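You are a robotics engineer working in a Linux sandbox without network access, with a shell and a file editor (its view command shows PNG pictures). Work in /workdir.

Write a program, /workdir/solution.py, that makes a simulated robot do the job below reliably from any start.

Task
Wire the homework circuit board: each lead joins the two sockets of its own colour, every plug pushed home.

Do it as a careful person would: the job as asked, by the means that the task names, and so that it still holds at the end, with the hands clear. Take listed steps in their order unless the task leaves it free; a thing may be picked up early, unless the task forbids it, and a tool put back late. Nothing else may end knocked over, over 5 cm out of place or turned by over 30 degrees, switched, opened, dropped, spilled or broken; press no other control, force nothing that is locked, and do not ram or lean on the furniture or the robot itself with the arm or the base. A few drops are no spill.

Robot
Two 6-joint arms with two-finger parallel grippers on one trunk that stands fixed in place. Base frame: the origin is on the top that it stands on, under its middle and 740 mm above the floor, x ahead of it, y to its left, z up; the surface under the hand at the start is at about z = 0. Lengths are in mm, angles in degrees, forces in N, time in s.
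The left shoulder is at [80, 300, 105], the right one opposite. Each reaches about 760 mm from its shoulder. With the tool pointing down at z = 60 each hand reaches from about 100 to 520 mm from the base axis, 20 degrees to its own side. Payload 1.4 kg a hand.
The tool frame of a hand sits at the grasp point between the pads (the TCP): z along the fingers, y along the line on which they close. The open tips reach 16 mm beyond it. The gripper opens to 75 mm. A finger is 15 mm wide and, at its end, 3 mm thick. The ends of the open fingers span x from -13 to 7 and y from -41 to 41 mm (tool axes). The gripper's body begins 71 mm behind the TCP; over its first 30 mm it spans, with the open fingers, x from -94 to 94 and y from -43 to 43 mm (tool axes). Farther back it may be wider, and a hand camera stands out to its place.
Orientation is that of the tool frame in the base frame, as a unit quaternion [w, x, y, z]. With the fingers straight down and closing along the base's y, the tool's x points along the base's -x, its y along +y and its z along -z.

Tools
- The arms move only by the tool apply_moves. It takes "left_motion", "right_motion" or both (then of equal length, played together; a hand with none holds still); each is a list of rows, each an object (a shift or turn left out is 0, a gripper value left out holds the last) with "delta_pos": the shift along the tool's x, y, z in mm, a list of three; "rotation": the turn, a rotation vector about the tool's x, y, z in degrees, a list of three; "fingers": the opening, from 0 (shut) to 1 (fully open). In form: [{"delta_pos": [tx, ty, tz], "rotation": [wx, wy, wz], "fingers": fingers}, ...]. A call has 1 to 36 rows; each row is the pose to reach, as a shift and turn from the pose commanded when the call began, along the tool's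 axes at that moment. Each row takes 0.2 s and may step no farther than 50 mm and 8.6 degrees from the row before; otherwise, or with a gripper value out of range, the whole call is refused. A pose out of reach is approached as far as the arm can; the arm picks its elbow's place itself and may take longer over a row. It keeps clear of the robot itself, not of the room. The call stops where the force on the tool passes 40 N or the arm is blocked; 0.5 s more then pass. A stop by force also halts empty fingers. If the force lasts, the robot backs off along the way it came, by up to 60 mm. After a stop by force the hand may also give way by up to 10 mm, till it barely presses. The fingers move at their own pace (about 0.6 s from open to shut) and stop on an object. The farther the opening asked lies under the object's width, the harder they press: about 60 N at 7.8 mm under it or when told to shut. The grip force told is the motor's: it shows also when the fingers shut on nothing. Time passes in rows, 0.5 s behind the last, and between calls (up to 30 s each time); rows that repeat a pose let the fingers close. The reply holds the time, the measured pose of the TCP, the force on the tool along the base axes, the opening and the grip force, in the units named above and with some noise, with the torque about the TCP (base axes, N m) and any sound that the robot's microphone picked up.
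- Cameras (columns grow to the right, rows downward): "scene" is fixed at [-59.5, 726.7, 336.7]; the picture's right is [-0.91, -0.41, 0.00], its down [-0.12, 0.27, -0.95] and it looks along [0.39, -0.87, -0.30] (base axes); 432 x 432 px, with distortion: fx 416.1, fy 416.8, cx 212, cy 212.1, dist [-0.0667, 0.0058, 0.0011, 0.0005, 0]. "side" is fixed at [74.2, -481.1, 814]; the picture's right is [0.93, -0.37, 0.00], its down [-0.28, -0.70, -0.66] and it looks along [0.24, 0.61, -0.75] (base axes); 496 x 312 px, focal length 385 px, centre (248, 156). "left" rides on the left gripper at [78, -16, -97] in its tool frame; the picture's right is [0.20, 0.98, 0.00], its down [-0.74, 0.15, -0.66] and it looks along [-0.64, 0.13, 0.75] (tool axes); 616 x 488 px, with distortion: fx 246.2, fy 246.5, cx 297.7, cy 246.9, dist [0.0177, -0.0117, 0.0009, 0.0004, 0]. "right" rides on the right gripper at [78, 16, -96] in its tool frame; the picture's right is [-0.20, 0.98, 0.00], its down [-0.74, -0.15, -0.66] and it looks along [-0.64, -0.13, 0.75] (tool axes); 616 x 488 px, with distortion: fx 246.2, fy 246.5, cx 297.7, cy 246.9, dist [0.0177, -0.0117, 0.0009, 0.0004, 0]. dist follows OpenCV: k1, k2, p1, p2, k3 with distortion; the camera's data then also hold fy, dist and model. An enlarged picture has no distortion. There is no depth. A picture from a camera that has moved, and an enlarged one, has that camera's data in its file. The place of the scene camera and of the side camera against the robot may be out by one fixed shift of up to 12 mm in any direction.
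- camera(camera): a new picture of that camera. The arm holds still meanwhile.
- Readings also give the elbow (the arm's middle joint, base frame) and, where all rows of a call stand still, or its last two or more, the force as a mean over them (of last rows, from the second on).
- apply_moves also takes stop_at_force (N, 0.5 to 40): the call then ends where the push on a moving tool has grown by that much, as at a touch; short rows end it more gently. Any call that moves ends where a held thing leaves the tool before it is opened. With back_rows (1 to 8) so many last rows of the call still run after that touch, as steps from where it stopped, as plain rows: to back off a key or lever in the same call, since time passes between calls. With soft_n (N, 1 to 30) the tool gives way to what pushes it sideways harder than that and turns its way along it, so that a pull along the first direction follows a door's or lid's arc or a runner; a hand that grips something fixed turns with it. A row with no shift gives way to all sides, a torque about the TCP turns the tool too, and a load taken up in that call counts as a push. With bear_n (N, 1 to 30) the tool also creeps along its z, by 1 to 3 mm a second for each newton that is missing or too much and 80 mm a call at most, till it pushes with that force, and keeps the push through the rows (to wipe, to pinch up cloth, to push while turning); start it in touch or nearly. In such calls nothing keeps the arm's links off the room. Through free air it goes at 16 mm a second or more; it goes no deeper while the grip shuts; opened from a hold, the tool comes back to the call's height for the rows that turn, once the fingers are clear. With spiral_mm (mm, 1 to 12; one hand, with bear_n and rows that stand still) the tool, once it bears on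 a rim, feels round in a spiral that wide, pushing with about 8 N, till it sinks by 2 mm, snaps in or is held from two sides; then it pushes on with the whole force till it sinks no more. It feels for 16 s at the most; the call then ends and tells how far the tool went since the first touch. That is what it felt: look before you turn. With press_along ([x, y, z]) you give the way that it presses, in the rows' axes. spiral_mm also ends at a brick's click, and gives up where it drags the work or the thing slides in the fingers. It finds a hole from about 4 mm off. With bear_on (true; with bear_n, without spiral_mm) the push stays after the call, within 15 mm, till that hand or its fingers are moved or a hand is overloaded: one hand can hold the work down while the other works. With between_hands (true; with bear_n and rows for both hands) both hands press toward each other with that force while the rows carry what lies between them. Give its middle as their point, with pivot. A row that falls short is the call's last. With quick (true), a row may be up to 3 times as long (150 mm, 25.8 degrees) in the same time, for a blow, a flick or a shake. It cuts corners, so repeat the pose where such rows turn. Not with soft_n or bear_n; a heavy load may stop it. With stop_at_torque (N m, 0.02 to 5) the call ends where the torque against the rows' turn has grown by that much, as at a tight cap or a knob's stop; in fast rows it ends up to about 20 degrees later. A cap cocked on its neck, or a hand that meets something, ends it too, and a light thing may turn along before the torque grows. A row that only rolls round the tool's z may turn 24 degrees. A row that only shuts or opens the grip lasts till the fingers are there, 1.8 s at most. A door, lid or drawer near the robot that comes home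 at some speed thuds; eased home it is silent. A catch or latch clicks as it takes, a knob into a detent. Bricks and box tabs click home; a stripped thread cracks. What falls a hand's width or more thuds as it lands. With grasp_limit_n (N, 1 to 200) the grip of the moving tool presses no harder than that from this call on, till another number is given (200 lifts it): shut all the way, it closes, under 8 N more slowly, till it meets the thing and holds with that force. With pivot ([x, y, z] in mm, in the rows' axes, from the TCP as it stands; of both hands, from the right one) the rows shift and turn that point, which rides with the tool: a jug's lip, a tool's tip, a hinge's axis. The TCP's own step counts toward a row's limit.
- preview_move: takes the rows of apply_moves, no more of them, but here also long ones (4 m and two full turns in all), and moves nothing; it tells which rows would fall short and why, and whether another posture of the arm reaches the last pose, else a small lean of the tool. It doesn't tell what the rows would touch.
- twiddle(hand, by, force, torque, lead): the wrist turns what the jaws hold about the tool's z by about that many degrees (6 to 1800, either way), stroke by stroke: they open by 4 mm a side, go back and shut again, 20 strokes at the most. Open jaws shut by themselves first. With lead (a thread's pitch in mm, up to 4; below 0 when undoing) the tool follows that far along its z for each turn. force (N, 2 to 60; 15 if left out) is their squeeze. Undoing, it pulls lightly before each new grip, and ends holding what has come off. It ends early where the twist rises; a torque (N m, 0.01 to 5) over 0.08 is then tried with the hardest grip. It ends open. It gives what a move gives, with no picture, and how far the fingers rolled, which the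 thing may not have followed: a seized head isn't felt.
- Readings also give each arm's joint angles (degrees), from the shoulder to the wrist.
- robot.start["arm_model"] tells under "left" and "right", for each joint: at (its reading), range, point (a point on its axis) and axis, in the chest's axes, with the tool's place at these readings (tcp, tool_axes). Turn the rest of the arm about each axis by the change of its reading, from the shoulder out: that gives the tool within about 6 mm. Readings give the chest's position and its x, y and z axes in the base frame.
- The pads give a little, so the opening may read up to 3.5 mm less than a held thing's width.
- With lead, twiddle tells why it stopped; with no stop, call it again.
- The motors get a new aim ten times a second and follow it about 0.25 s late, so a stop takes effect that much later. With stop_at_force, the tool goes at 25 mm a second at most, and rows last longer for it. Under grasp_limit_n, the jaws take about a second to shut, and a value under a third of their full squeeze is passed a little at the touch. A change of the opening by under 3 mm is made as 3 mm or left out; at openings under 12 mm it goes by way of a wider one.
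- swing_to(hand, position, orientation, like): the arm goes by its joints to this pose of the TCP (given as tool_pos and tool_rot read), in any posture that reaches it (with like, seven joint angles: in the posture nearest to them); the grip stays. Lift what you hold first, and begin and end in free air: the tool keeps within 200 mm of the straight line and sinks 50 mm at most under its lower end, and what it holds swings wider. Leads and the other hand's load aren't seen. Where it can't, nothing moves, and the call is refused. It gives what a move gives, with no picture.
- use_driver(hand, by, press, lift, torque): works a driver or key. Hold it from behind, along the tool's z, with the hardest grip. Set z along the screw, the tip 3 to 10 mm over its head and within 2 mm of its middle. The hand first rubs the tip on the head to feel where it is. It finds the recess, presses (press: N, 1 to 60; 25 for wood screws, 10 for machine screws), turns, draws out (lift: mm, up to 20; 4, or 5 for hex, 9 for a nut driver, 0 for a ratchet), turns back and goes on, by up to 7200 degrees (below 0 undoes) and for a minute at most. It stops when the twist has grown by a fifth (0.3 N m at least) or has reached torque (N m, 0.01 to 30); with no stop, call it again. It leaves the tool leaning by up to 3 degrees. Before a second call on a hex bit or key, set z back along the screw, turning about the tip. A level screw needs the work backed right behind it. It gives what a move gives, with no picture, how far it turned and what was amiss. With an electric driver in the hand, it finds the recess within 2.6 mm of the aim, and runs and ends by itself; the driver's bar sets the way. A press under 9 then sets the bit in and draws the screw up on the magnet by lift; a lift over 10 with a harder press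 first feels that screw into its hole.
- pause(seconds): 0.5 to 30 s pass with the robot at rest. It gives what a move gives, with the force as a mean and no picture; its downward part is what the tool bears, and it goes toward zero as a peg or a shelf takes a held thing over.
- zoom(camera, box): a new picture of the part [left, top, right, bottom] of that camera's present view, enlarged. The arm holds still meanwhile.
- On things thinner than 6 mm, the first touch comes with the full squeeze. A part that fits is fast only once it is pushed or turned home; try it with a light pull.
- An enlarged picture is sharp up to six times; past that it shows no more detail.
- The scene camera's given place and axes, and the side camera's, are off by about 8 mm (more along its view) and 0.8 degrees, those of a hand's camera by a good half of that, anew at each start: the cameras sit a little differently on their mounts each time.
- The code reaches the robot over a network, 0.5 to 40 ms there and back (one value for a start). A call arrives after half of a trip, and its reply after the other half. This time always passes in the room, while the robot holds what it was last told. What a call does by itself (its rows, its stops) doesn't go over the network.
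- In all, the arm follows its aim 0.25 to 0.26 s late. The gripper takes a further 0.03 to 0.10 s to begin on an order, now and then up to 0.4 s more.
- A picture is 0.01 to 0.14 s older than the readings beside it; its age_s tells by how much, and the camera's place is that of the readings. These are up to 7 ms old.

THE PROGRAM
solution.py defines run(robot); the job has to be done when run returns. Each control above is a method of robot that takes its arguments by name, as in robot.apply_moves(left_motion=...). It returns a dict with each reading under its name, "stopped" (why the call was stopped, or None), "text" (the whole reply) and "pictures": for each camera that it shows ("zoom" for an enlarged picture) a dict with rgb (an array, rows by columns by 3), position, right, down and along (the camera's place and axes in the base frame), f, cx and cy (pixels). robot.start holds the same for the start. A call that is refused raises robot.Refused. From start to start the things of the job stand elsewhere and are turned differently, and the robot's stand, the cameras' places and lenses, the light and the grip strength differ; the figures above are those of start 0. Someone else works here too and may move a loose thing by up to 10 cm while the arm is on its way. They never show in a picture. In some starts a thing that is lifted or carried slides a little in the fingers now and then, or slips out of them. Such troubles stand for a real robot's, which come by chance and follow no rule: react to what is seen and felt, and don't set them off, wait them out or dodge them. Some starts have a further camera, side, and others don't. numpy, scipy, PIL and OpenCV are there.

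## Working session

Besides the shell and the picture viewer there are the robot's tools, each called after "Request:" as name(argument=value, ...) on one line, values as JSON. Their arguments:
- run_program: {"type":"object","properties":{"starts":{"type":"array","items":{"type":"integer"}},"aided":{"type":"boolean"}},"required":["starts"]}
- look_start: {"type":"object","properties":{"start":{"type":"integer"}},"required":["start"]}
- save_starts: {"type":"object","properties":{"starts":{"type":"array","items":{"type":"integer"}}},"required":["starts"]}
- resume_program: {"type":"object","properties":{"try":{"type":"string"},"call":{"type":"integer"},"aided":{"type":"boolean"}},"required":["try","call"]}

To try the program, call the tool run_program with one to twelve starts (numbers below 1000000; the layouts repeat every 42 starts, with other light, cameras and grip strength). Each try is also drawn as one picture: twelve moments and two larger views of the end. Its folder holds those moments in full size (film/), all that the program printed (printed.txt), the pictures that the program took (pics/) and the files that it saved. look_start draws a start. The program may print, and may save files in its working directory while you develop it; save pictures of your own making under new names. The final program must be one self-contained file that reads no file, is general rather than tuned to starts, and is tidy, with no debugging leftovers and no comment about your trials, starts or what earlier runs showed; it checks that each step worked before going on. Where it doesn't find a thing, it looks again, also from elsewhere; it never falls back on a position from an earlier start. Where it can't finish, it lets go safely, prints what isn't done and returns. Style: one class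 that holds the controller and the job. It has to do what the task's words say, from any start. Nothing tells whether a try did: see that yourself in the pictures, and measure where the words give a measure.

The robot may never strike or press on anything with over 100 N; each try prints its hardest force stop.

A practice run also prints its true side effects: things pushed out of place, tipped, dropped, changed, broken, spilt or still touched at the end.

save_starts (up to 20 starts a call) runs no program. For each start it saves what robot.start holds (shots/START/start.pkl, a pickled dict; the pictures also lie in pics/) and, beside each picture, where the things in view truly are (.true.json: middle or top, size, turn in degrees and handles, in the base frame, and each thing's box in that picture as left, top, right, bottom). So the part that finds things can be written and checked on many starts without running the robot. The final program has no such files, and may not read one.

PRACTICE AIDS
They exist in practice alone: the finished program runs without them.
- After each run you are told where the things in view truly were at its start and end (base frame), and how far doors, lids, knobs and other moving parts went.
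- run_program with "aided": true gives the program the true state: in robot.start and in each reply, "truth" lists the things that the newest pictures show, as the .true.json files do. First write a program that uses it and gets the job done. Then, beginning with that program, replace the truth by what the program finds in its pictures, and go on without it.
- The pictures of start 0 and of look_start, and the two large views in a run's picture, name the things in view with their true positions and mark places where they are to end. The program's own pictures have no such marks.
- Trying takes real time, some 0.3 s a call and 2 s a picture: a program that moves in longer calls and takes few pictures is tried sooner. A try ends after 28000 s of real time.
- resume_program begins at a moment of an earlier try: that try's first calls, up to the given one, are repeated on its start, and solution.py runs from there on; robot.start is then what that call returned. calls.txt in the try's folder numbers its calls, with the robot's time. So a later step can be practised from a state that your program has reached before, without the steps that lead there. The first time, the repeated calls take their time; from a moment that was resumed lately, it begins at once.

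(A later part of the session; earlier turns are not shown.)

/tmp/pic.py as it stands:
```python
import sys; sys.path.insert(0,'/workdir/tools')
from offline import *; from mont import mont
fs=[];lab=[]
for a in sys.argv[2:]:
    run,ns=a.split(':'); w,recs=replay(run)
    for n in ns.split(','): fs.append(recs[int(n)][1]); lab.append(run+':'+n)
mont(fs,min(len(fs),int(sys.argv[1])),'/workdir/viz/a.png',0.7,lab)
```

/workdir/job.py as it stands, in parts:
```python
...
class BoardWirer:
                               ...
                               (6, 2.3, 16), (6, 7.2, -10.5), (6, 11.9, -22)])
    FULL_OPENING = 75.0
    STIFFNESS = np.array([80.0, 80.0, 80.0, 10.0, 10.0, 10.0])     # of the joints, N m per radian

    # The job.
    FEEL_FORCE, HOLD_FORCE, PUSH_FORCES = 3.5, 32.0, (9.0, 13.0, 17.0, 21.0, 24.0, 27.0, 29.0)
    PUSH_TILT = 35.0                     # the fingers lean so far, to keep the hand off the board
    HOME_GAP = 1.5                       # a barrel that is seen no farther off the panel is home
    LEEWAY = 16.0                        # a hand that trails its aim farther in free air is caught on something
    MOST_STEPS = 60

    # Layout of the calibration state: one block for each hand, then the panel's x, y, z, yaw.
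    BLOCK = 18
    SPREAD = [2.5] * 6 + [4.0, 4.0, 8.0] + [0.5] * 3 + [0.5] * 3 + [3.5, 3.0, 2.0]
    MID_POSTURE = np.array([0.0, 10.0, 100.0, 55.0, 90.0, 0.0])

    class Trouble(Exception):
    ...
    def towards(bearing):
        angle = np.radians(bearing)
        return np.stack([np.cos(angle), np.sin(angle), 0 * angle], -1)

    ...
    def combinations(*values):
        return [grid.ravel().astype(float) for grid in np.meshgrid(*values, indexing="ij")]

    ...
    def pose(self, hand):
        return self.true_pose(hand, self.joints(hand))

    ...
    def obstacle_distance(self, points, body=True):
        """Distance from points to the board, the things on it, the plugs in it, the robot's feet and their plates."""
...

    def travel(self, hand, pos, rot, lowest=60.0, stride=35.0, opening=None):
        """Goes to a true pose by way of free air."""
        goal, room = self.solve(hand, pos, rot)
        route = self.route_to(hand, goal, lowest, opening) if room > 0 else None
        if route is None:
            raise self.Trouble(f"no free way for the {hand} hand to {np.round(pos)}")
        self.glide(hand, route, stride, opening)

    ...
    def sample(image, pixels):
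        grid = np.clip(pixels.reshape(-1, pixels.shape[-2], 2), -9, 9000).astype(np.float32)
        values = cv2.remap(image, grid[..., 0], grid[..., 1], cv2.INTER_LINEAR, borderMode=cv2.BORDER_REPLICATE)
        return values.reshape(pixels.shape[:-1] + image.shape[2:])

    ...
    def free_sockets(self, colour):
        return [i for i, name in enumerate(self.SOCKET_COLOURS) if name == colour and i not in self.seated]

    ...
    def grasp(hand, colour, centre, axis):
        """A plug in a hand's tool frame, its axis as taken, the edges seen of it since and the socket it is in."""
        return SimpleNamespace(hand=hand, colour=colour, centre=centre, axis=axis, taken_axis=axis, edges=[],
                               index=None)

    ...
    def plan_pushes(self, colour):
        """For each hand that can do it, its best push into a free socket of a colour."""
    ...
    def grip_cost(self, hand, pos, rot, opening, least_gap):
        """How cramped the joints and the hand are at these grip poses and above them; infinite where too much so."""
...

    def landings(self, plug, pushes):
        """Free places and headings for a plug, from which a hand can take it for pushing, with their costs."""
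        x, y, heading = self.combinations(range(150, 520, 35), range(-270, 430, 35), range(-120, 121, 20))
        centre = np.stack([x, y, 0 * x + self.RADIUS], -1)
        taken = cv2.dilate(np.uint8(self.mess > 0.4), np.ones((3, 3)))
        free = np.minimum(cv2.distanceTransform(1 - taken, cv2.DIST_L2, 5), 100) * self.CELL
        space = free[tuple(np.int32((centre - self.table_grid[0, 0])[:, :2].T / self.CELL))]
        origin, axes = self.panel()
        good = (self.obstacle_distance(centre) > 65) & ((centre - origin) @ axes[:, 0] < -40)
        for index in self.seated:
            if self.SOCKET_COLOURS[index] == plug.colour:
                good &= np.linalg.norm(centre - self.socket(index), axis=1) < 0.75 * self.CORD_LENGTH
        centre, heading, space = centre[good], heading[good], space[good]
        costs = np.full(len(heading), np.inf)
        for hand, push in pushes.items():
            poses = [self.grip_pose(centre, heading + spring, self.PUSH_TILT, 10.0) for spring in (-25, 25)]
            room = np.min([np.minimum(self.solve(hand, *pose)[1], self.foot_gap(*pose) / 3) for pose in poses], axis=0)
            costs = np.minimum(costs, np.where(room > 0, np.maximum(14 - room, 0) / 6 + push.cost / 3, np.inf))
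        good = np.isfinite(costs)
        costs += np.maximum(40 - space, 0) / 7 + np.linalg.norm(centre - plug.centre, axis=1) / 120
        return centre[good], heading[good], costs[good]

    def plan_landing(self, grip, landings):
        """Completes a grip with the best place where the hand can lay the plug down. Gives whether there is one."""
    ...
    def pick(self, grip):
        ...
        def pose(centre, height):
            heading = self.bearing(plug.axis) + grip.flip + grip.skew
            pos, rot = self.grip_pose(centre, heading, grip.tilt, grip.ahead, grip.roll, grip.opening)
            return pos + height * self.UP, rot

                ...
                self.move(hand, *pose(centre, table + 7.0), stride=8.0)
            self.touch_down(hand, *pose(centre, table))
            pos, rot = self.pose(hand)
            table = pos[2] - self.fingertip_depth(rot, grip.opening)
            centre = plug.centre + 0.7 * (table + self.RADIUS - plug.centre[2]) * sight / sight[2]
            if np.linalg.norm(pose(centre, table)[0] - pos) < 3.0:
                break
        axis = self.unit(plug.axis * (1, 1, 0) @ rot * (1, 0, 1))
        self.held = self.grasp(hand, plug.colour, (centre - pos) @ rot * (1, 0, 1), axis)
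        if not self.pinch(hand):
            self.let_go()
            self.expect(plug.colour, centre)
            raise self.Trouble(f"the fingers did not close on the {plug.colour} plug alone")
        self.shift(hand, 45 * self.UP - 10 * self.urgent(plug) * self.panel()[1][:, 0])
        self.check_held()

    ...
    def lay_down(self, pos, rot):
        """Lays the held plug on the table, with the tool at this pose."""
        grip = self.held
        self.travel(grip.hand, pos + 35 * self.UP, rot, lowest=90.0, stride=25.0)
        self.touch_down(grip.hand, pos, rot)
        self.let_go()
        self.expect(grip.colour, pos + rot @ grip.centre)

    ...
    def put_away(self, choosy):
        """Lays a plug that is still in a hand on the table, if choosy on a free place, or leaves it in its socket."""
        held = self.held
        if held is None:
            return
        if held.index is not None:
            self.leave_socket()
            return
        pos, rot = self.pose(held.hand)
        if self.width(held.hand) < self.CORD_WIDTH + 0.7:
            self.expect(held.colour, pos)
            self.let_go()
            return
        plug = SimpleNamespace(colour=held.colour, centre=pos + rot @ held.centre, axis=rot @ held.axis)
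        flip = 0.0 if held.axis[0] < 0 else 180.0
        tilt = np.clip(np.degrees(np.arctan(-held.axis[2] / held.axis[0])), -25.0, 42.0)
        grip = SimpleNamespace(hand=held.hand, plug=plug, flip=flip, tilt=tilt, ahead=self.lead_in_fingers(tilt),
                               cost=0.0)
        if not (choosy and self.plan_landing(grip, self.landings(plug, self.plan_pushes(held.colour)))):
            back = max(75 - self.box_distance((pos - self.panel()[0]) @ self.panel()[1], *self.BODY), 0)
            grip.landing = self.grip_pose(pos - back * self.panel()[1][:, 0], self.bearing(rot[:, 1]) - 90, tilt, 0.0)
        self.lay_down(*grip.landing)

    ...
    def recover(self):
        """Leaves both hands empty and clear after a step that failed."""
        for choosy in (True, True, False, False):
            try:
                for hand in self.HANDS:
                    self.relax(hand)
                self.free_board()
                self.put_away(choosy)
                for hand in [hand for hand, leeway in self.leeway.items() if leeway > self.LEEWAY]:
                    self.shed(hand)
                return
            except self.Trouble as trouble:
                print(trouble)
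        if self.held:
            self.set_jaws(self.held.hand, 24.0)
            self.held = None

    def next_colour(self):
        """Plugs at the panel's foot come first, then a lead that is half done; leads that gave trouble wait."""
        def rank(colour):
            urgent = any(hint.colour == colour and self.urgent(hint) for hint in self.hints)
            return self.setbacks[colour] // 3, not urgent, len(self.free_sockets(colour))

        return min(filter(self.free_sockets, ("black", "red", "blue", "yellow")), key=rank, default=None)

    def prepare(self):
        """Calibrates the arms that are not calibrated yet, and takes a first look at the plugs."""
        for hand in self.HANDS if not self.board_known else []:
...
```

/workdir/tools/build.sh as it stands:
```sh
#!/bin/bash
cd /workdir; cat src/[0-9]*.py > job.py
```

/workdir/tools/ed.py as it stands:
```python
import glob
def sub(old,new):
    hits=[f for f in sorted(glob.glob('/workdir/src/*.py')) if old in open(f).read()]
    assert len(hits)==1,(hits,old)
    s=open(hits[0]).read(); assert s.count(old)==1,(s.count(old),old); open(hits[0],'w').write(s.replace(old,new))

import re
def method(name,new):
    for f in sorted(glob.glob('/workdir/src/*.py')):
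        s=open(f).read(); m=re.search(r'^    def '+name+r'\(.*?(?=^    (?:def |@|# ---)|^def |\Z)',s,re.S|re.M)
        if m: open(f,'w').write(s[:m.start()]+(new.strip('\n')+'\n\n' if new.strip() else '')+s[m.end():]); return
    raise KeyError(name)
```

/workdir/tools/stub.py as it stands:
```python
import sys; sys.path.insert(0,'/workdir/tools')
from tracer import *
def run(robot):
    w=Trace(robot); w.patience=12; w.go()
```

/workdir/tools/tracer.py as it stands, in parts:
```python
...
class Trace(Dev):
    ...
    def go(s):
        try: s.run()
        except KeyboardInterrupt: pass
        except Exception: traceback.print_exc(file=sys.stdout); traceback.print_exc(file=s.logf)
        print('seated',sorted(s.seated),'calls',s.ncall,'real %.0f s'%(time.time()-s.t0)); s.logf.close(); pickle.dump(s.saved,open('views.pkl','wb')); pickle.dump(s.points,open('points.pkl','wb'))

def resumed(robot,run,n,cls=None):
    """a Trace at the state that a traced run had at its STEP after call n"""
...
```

View /workdir/viz/a.png

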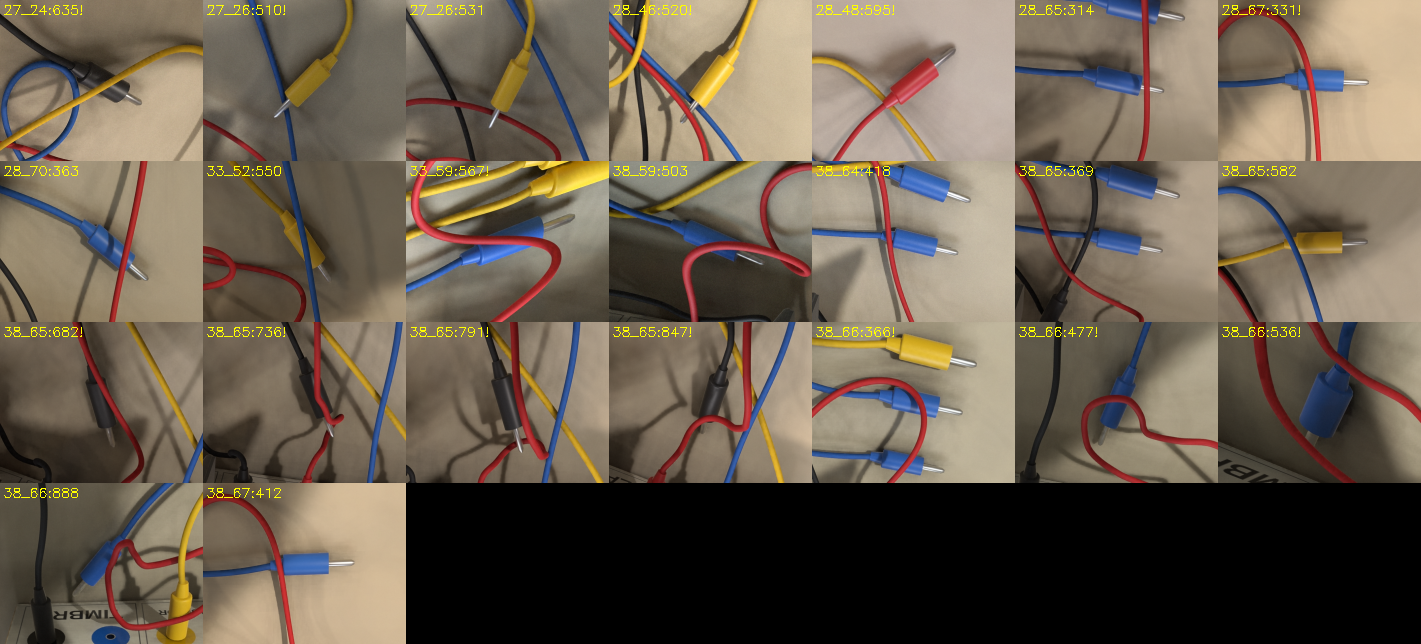

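```bash
cd /workdir && cat > /tmp/e3.py <<'EOF'
import sys; sys.path.insert(0,'tools')
from ed import *
sub('''    def landings(self, plug, pushes):
''','''    def clutter(self, points):
        """The cost of laying a plug at these points for the leads near them."""
        taken = cv2.dilate(np.uint8(self.mess > 0.4), np.ones((3, 3)))
        free = np.minimum(cv2.distanceTransform(1 - taken, cv2.DIST_L2, 5), 100) * self.CELL
        return np.maximum(40 - self.sample(free, (points - self.table_grid[0, 0])[:, 1::-1] / self.CELL), 0) / 7

    def beside(self, grip):
        """The pose for laying a plug down unturned on the freest place close to where it was taken, or None."""
        distance, bearing = self.combinations((30, 45, 60), range(0, 360, 20))
        shifts = distance[:, None] * self.towards(bearing)
        centre, pos, rot = grip.plug.centre + shifts, grip.pose[0] + shifts, np.array([grip.pose[1]] * len(shifts))
        costs = (self.grip_cost(grip.hand, pos, rot, 25.0, 2.0) + self.clutter(centre) + distance / 40
                 + np.maximum(65 - self.obstacle_distance(centre), 0) / 15 + self.dice.random(len(shifts)))
        return (pos[costs.argmin()], grip.pose[1]) if np.isfinite(costs.min()) else None

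    def landings(self, plug, pushes):
''')
sub('''        taken = cv2.dilate(np.uint8(self.mess > 0.4), np.ones((3, 3)))
        free = np.minimum(cv2.distanceTransform(1 - taken, cv2.DIST_L2, 5), 100) * self.CELL
        space = free[tuple(np.int32((centre - self.table_grid[0, 0])[:, :2].T / self.CELL))]
''','')
sub("centre, heading, space = centre[good], heading[good], space[good]","centre, heading = centre[good], heading[good]")
sub("costs += np.maximum(40 - space, 0) / 7 + np.linalg","costs += self.clutter(centre) + np.linalg")
sub('''        self.held = self.grasp(hand, plug.colour, (centre - pos) @ rot * (1, 0, 1), axis)
''','''        self.held = self.grasp(hand, plug.colour, (centre - pos) @ rot * (1, 0, 1), axis)
        self.held.source = grip
''')
sub("self.travel(grip.hand, pos + 35 * self.UP, rot, lowest=90.0, stride=25.0)",
    "close = np.linalg.norm((pos - grip.source.pose[0])[:2]) < 65\n        self.travel(grip.hand, pos + 35 * self.UP, rot, lowest=0.0 if close else 90.0, stride=25.0)")
sub('''        if not (choosy and self.plan_landing(grip, self.landings(plug, self.plan_pushes(held.colour)))):
''','''        if choosy and self.snagged(held.hand):
            grip.landing = self.beside(held.source)
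        elif choosy:
            self.plan_landing(grip, self.landings(plug, self.plan_pushes(held.colour)))
        if not grip.landing:
''')
sub('''                               cost=0.0)
        if choosy''','''                               cost=0.0, landing=None)
        if choosy''')
sub('''                for hand in [hand for hand, leeway in self.leeway.items() if leeway > self.LEEWAY]:
''','''                for hand in filter(self.snagged, self.HANDS):
''')
sub('''    def travel(self, hand, pos, rot, lowest''','''    def snagged(self, hand):
        return self.leeway.get(hand, 0.0) > self.LEEWAY

    def travel(self, hand, pos, rot, lowest''')
sub("LEEWAY = 16.0 ","LEEWAY = 14.0 ")
method('next_colour','''
    def next_colour(self):
        """Plugs at the panel's foot come first, then a lead that is half done; leads that gave much trouble wait."""
        def rank(colour):
            urgent = any(hint.colour == colour and self.urgent(hint) for hint in self.hints)
            return self.setbacks[colour] // 6, not urgent, len(self.free_sockets(colour))

        # Red goes last: with its sockets closest together, its loop reaches farthest over the loose plugs.
        return min(filter(self.free_sockets, ("black", "blue", "yellow", "red")), key=rank, default=None)
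''')
EOF
python3 /tmp/e3.py && bash tools/build.sh && awk 'length>120' job.py; python3 -c "import job"; grep -n "STEP" runs/038_start65/trace.txt | head -12; grep -n "STEP" runs/038_start66/trace.txt | head -8
cat > solution.py <<'EOF'
import sys; sys.path.insert(0,'/workdir/tools')
from tracer import *
def run(robot):
    w=resumed(robot,'038_start65',107); w.limit=2; w.patience=8; w.go()
EOF
```

```text
1:[0 0s] STEP seated []
35:[107 170s] STEP seated [3]
54:[154 231s] STEP seated [3]
62:[172 253s] STEP seated [3]
73:[196 285s] STEP seated [3]
88:[230 325s] STEP seated [3]
124:[300 427s] STEP seated [2, 3]
156:[364 518s] STEP seated [2, 3, 4]
189:[427 602s] STEP seated [2, 3, 4, 6]
222:[504 711s] STEP seated [1, 2, 3, 4, 6]
259:[570 815s] STEP seated [1, 2, 3, 4, 5, 6]
273:[615 870s] STEP seated [1, 2, 3, 4, 5, 6]
1:[0 0s] STEP seated []
17:[63 90s] STEP seated []
50:[125 180s] STEP seated [7]
83:[205 286s] STEP seated [3, 7]
100:[235 321s] STEP seated [3, 7]
132:[299 408s] STEP seated [2, 3, 7]
165:[360 503s] STEP seated [2, 3, 4, 7]
217:[464 663s] STEP seated [2, 3, 4, 7]
```

Request:
resume_program(try="038_start65", call=107, aided=true)

```text
start 65: the program ran to its end; ended at 372 s after 132 calls; force stops 0; side effects: none; picture: runs/039_start65/film.png
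truly, at the start (base frame, mm): yellow test lead middle [218.0, -15.0, 6.0]; yellow banana plug middle [203.0, 112.0, 6.0], turned 0.0 degrees; yellow banana plug middle [243.0, 112.0, 6.0], turned 0.0 degrees; blue test lead middle [287.0, -14.0, 5.0]; blue banana plug middle [271.0, 112.0, 6.0], turned 0.0 degrees; blue banana plug middle [311.0, 112.0, 6.0], turned 0.0 degrees; red test lead middle [358.0, -309.0, 5.0]; red banana plug middle [240.0, -309.0, 6.0], turned 81.0 degrees; red banana plug middle [247.0, -269.0, 6.0], turned 80.0 degrees; black test lead middle [359.0, -33.0, 3.0]; black banana plug middle [341.0, 85.0, 6.0], turned 2.0 degrees; black banana plug middle [382.0, 86.0, 6.0], turned 2.0 degrees; homework circuit board middle [461.0, 68.0, 62.0], turned -89.0 degrees; yellow fish t-shirt middle [476.0, 528.0, 32.0], its own corners (two of the hem, then the upper outer ends) [[458.0, 519.0, 21.0], [479.0, 513.0, 1.0], [495.0, 588.0, 1.0], [500.0, 423.0, 8.0]], the middle of its top edge [538.0, 524.0, 1.0], 19% lying open
truly, at the end (base frame, mm): yellow test lead middle [218.0, -15.0, 5.0]; yellow banana plug middle [202.0, 112.0, 6.0], turned 0.0 degrees; yellow banana plug middle [244.0, 112.0, 6.0], turned 0.0 degrees; blue test lead middle [287.0, -13.0, 4.0]; blue banana plug middle [270.0, 112.0, 6.0], turned 0.0 degrees; blue banana plug middle [312.0, 112.0, 6.0], turned -2.0 degrees; red test lead middle [358.0, -309.0, 5.0]; red banana plug middle [240.0, -309.0, 6.0], turned 81.0 degrees; red banana plug middle [247.0, -269.0, 6.0], turned 80.0 degrees; black test lead middle [339.0, -6.0, 32.0]; black banana plug middle [394.0, 85.0, 45.0], turned -87.0 degrees; black banana plug middle [402.0, -79.0, 45.0], turned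 -91.0 degrees; homework circuit board middle [455.0, 67.0, 62.0], turned -88.0 degrees; yellow fish t-shirt middle [476.0, 528.0, 32.0], its own corners (two of the hem, then the upper outer ends) [[458.0, 519.0, 21.0], [479.0, 513.0, 1.0], [495.0, 588.0, 1.0], [500.0, 423.0, 8.0]], the middle of its top edge [538.0, 524.0, 1.0], 19% lying open
something holds the left hand back
seated [3, 7] calls 239 real 314 s
```

```bash
cd /workdir && grep -v "^.*    tip\|socket moved\|held change\|preview" runs/039_start65/trace.txt | cut -c1-170 | head -48
cat > solution.py <<'EOF'
import sys; sys.path.insert(0,'/workdir/tools')
from tracer import *
def run(robot):
    w=resumed(robot,'038_start66',360); w.limit=6; w.patience=8; w.go()
EOF
```

```text
[107 170s] STEP seated [3]
[111 175s] survey left [290. 150. 151.] blue(273,105,91|0.90) blue(314,105,89|0.86) black(378,77,-152|0.55)
[112 175s]   inspect black [378.  77.] -> None true [380.3  84.    6. ] 48 tilt 90
[114 180s] survey left [297. -47. 125.] blue(272,105,89|0.93) blue(312,104,87|0.73)
[116 185s] survey left [198. 181. 149.] blue(313,103,88|0.67) blue(272,103,101|0.56)
[118 191s] survey left [229. -91. 127.] red(250,-316,171|1.22) red(256,-275,170|1.17) blue(313,105,84|0.63) blue(272,104,86|0.64)
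[120 198s] survey left [325. 348. 150.] blue(313,106,89|0.66) black(380,83,51|0.66)
[122 203s] survey left [377.  84. 152.] blue(273,105,90|0.83) blue(314,105,90|1.03) black(383,82,50|0.63)
[123 203s]   inspect black [383.  82.] -> [383.8  83.3   5.9] 45 score 0.75 sup 0.52 true [380.3  84.    6. ] 48 tilt 90
[123 203s] PLAN black [384.  83.] left flip 180.0 skew -20.0 roll 0.0 tilt -25.0 ahead -1.2 open 27.0 cost 5.2 land (array([324., 184.,  17.]), 39)
[126 216s]   inspect black [384.  83.] -> None true [380.3  84.    6. ] 48 tilt 90
[126 216s]   HOVER retrace [382.3  82.1   7. ] 48 edge 0.42
[128 217s]   low look [381.8  80.9   1.8] 49 edge 0.48
[131 220s]   touch left off [0.3 0.7 4.8] F [-1.2, 1.6, -0.2]
[135 225s]   shut 11.3 57.1
[136 226s]   picked w 11.3 57.0 held [-4.2  0.  12. ]
[139 230s]   glide left lags [12. 17.] to [364.  75.  65.]
[139 230s] TROUBLE something holds the left hand back
[144 235s]   glide left lags [6. 6. 9.] to [356. 127.  55.]
[147 238s]   touch left off [ 2.8 -1.3  8.3] F [0.2, -1.3, -1.7]
[151 247s]   glide left lags [5. 8.] to [357. 102. 162.]
[153 250s]   glide left lags [1. 2.] to [303. 127. 261.]
[153 250s] STEP seated [3]
[156 254s]   glide left lags [2. 3. 4.] to [351. 133. 153.]
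[157 254s] survey left [351. 133. 153.] blue(272,105,91|1.06) blue(314,105,89|1.03) black(378,146,49|0.81)
[158 254s]   inspect black [378. 146.] -> [379.5 147.9   5.7] 47 score 1.19 sup 0.90 true [377.3 149.    6. ] 48 tilt 90
[158 254s] PLAN black [379. 148.] left flip 180.0 skew 0.0 roll 20.0 tilt 2.0 ahead 3.0 open 19.0 cost 3.2 land (array([326., 188.,  16.]), 63)
[161 266s]   glide left lags [2. 3. 3.] to [378. 153.  61.]
[162 266s]   inspect black [379. 148.] -> [379.5 147.4   5.8] 52 score 0.94 sup 0.68 true [377.3 149.    6. ] 48 tilt 90
[164 268s]   low look [378.4 147.    5. ] 48 edge 0.55
[167 271s]   touch left off [-0.1 -0.4  1.6] F [-2.3, 0.9, 1.4]
[171 275s]   shut 11.0 57.2
[172 276s]   picked w 11.0 57.0 held [-1.3 -0.  13.5]
[176 281s]   touch left off [ 1.1 -0.6  4.5] F [-0.2, -0.6, -1.1]
[178 284s] STEP seated [3]
[180 289s]   glide left lags [2. 4.] to [322. 185. 154.]
[181 289s] survey left [322. 185. 153.] blue(273,107,91|0.93) blue(314,105,90|0.92) black(328,185,73|1.00)
[182 289s]   inspect black [328. 185.] -> [328.1 185.8   5.6] 72 score 1.25 sup 1.00 true [325.8 186.2   6. ] 72 tilt 90
[182 289s] PLAN black [328. 186.] right flip 0.0 skew 0.0 roll 0.0 tilt 35.0 ahead 11.2 open 25.0 cost 0.1 land None
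[187 298s]   glide left lags [1. 2. 1. 2. 1.] to [270. 401. 189.]
[190 306s]   inspect black [328. 186.] -> [330.2 189.7   5.9] 72 score 0.93 sup 0.71 true [325.8 186.2   6. ] 72 tilt 90
[192 308s]   low look [327.7 184.1   9. ] 72 edge 0.62
[195 311s]   touch right off [ 0.9  1.5 -0.7] F [0.1, 0.2, 0.9]
[199 315s]   shut 10.7 56.9
[200 316s]   picked w 10.7 56.1 held [-2.5  0.  14.5]
[207 325s]   glide right lags [2. 4. 4. 3. 4. 5.] to [317. -86.  85.]
[209 325s]   push 7 roll 15.0 holder [20. -8. 36.] hd 0 tilt 36 force 32 cost 2.7
[215 334s]   touch left off [-0.7  0.2  3.6] F [-3.2, 2.7, -0.1]
```

Request:
resume_program(try="038_start66", call=360, aided=true)

```text
start 66: the program ran to its end; ended at 856 s after 273 calls; force stops 0; side effects: none; picture: runs/040_start66/film.png
truly, at the start (base frame, mm): yellow test lead middle [168.0, 85.0, 6.0]; yellow banana plug middle [153.0, 212.0, 6.0], turned 0.0 degrees; yellow banana plug middle [193.0, 212.0, 6.0], turned 0.0 degrees; blue test lead middle [237.0, 86.0, 4.0]; blue banana plug middle [221.0, 212.0, 6.0], turned 0.0 degrees; blue banana plug middle [263.0, 212.0, 6.0], turned 0.0 degrees; red test lead middle [341.0, -76.0, 5.0]; red banana plug middle [232.0, -120.0, 6.0], turned 102.0 degrees; red banana plug middle [224.0, -80.0, 6.0], turned 102.0 degrees; black test lead middle [300.0, 104.0, 4.0]; black banana plug middle [293.0, 223.0, 6.0], turned -3.0 degrees; black banana plug middle [333.0, 221.0, 6.0], turned -3.0 degrees; homework circuit board middle [416.0, 149.0, 62.0], turned -91.0 degrees; yellow fish t-shirt middle [426.0, 628.0, 32.0], its own corners (two of the hem, then the upper outer ends) [[408.0, 619.0, 21.0], [429.0, 613.0, 1.0], [445.0, 688.0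, 1.0], [450.0, 523.0, 8.0]], the middle of its top edge [488.0, 624.0, 1.0], 19% lying open
truly, at the end (base frame, mm): yellow test lead middle [166.0, 85.0, 4.0]; yellow banana plug middle [153.0, 212.0, 6.0], turned -2.0 degrees; yellow banana plug middle [195.0, 212.0, 6.0], turned -3.0 degrees; blue test lead middle [255.0, 148.0, 31.0]; blue banana plug middle [355.0, 47.0, 45.0], turned -91.0 degrees; blue banana plug middle [357.0, 252.0, 45.0], turned 90.0 degrees; red test lead middle [259.0, 138.0, 33.0]; red banana plug middle [357.0, 211.0, 45.0], turned -91.0 degrees; red banana plug middle [356.0, 129.0, 45.0], turned -90.0 degrees; black test lead middle [246.0, 80.0, 22.0]; black banana plug middle [356.0, 170.0, 45.0], turned -90.0 degrees; black banana plug middle [354.0, 6.0, 45.0], turned -91.0 degrees; homework circuit board middle [416.0, 149.0, 62.0], turned -91.0 degrees; yellow fish t-shirt middle [426.0, 628.0, 32.0], its own corners (two of the hem, then the upper outer ends) [[408.0, 619.0, 21.0], [429.0, 613.0, 1.0], [445.0, 688.0, 1.0], [450.0, 523.0, 8.0]], the middle of its top edge [488.0, 624.0, 1.0], 19% lying open
the fingers did not close on the blue plug alone
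something holds the right hand back
seated [1, 2, 3, 4, 6, 7] calls 633 real 560 s
```

```bash
cd /workdir && grep -v "^.*    tip\|socket moved\|held change\|preview\|inspect\|touch" runs/040_start66/trace.txt | cut -c1-170 | head -60; python3 /tmp/pic.py 3 039_start65:111,112,114,122,123,126
```

```text
[360 503s] STEP seated [2, 3, 4, 7]
[363 507s]   glide left lags [3. 1. 2.] to [251. 151. 217.]
[366 510s]   glide left lags [2. 4.] to [217. 206. 149.]
[367 510s] survey left [217. 206. 149.] yellow(153,208,89|1.19) yellow(194,207,90|1.08) blue(262,208,93|0.73) blue(222,208,88|0.73)
[370 510s] PLAN blue [222. 209.] right flip 0.0 skew 0.0 roll 0.0 tilt 35.0 ahead 11.2 open 25.0 cost 0.3 land None
[374 518s]   glide left lags [4. 4. 3. 3.] to [271. 403. 189.]
[379 527s]   low look [219.1 210.8   6. ] 89 edge 0.63
[396 542s]   shut 3.1 0.0
[398 545s] TROUBLE the fingers did not close on the blue plug alone
[400 546s] STEP seated [2, 3, 4, 7]
[413 559s]   glide right lags [3. 3. 5. 6. 6. 5. 4. 4. 4. 3. 5. 4. 4.] to [ 272. -397.  188.]
[415 561s] survey left [217. 202. 150.] yellow(153,208,88|1.18) yellow(194,208,90|1.10) blue(228,222,93|0.80) blue(263,209,96|0.74)
[418 561s] PLAN blue [228. 223.] right flip 0.0 skew 0.0 roll 0.0 tilt 40.0 ahead 8.2 open 25.0 cost 0.9 land None
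[424 577s]   low look [224.9 221.5   7.8] 94 edge 0.69
[436 588s]   shut 10.8 56.4
[437 589s]   picked w 10.8 56.9 held [-0.2 -0.  13.5]
[443 601s]   glide right lags [ 5.  7.  8. 20.] to [225. 210.  68.]
[443 601s] TROUBLE something holds the right hand back
[446 605s]   glide right lags [6. 7.] to [240. 274.  58.]
[455 615s]   glide right lags [4. 1. 2. 2.] to [298. 114. 149.]
[457 618s]   glide right lags [3. 3.] to [237.  75. 241.]
[457 618s] STEP seated [2, 3, 4, 7]
[466 626s]   glide right lags [1. 2. 4. 4. 4. 3. 4. 3. 3.] to [ 272. -402.  189.]
[468 629s] survey left [239. 281. 151.] yellow(194,207,90|1.25) blue(245,281,100|1.00) blue(266,221,117|0.60)
[470 629s] PLAN blue [245. 281.] left flip 0.0 skew 0.0 roll 0.0 tilt 12.0 ahead 5.5 open 25.0 cost 3.4 land (array([324., 390.,  17.]), 76)
[474 641s]   low look [241.8 283.3   6. ] 95 edge 0.53
[481 648s]   shut 11.2 56.8
[482 649s]   picked w 11.2 57.0 held [-1.8  0.  11.9]
[486 654s]   glide left lags [4. 2. 3. 4.] to [323. 392.  55.]
[491 660s] STEP seated [2, 3, 4, 7]
[493 665s]   glide left lags [3. 4.] to [324. 394. 153.]
[494 665s] survey left [324. 394. 154.] blue(329,284,90|0.96) blue(330,390,82|0.87)
[496 665s] PLAN blue [330. 391.] left flip 0.0 skew 0.0 roll 0.0 tilt 30.0 ahead 10.0 open 25.0 cost 0.4 land None
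[498 673s]   glide left lags [2. 2.] to [328. 379.  63.]
[501 674s]   low look [326.8 392.2   7. ] 78 edge 0.53
[508 681s]   shut 11.2 57.2
[509 683s]   picked w 11.2 57.7 held [-2.1 -0.  13.6]
[519 694s]   glide left lags [2. 2. 4. 2. 3. 5. 6. 3. 3.] to [269.  55.  77.]
[521 694s]   push 6 roll -30.0 holder [  32. -156.   36.] hd -255 tilt 52 force 32 cost 2.7
[530 708s]   holding [  30.7 -157.3   25.1] F [-0.9, 1.0, 28.0] turn [-0.9 -0.  -0.1] 
[540 724s]     reply None {'heard': 'snap'}
[541 726s]    pushed True snap True at 9 N grip 57.0
[550 742s]   glide left lags [3. 3.] to [312.  50. 142.]
[552 742s] CHECK 6 gap -0.8 fit 165 rim 20 true gap -0.8 board [366.  149.9] -1.0
[552 742s] STEP seated [2, 3, 4, 6, 7]
[557 748s]   glide left lags [3. 1. 4. 1. 2.] to [327. 281. 149.]
[558 748s] survey left [327. 281. 150.] blue(343,285,54|0.92)
[559 748s] PLAN blue [344. 287.] left flip 180.0 skew 20.0 roll 20.0 tilt 2.0 ahead 3.0 open 27.0 cost 6.0 land (array([291., 293.,  16.]), 61)
[562 758s]   glide left lags [1. 5. 4.] to [338. 293.  62.]
[565 759s]   low look [343.2 284.3   5. ] 55 edge 0.55
[572 766s]   shut 10.5 57.1
[573 768s]   picked w 10.5 57.3 held [ 0.2  0.  15.4]
[579 775s] STEP seated [2, 3, 4, 6, 7]
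[581 781s]   glide left lags [2. 1.] to [290. 292. 151.]
[582 781s] survey left [290. 292. 151.] blue(294,296,66|0.97)
[583 781s] PLAN blue [294. 297.] left flip 0.0 skew 0.0 roll 0.0 tilt 35.0 ahead 13.2 open 25.0 cost 0.6 land None
[585 787s]   glide left lags [2. 4.] to [290. 286.  64.]
[588 789s]   low look [292.6 294.4   7. ] 64 edge 0.68
[595 796s]   shut 10.8 57.0
[596 797s]   picked w 10.8 57.2 held [-4.6 -0.  16.2]
```

View /workdir/viz/a.png

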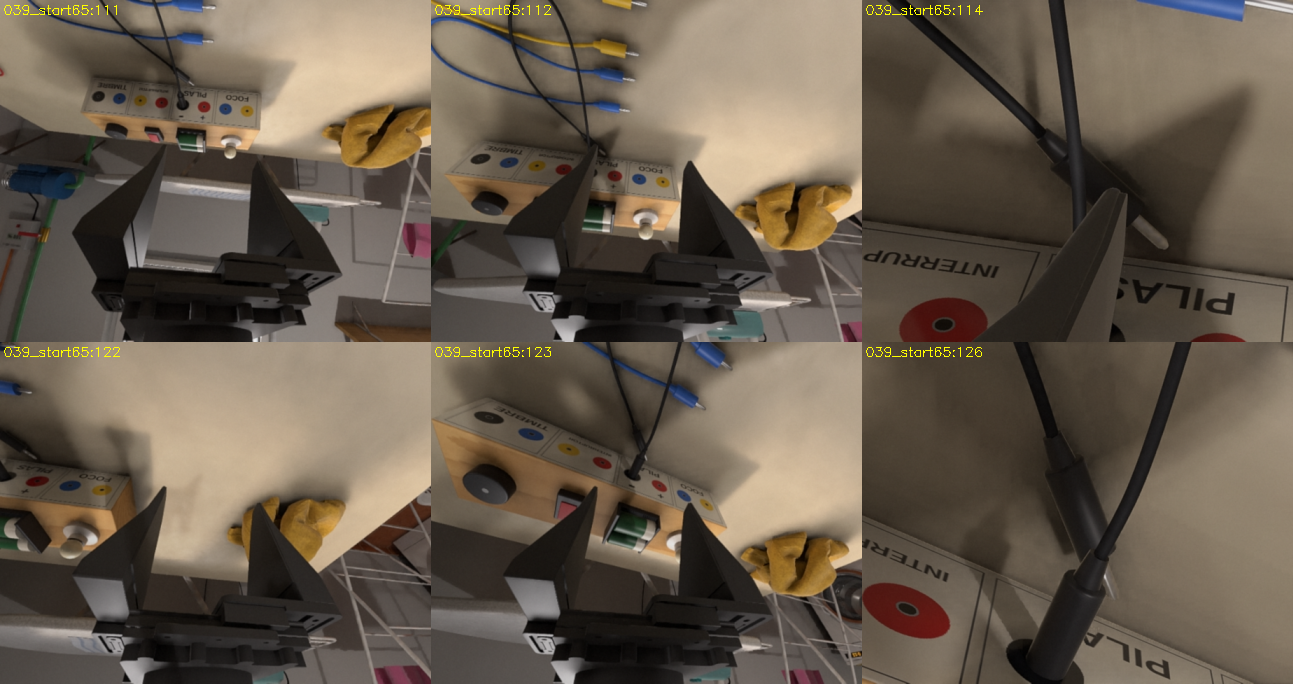

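```bash
cd /workdir && cp tools/stub.py solution.py
```

```text
(no output)
```

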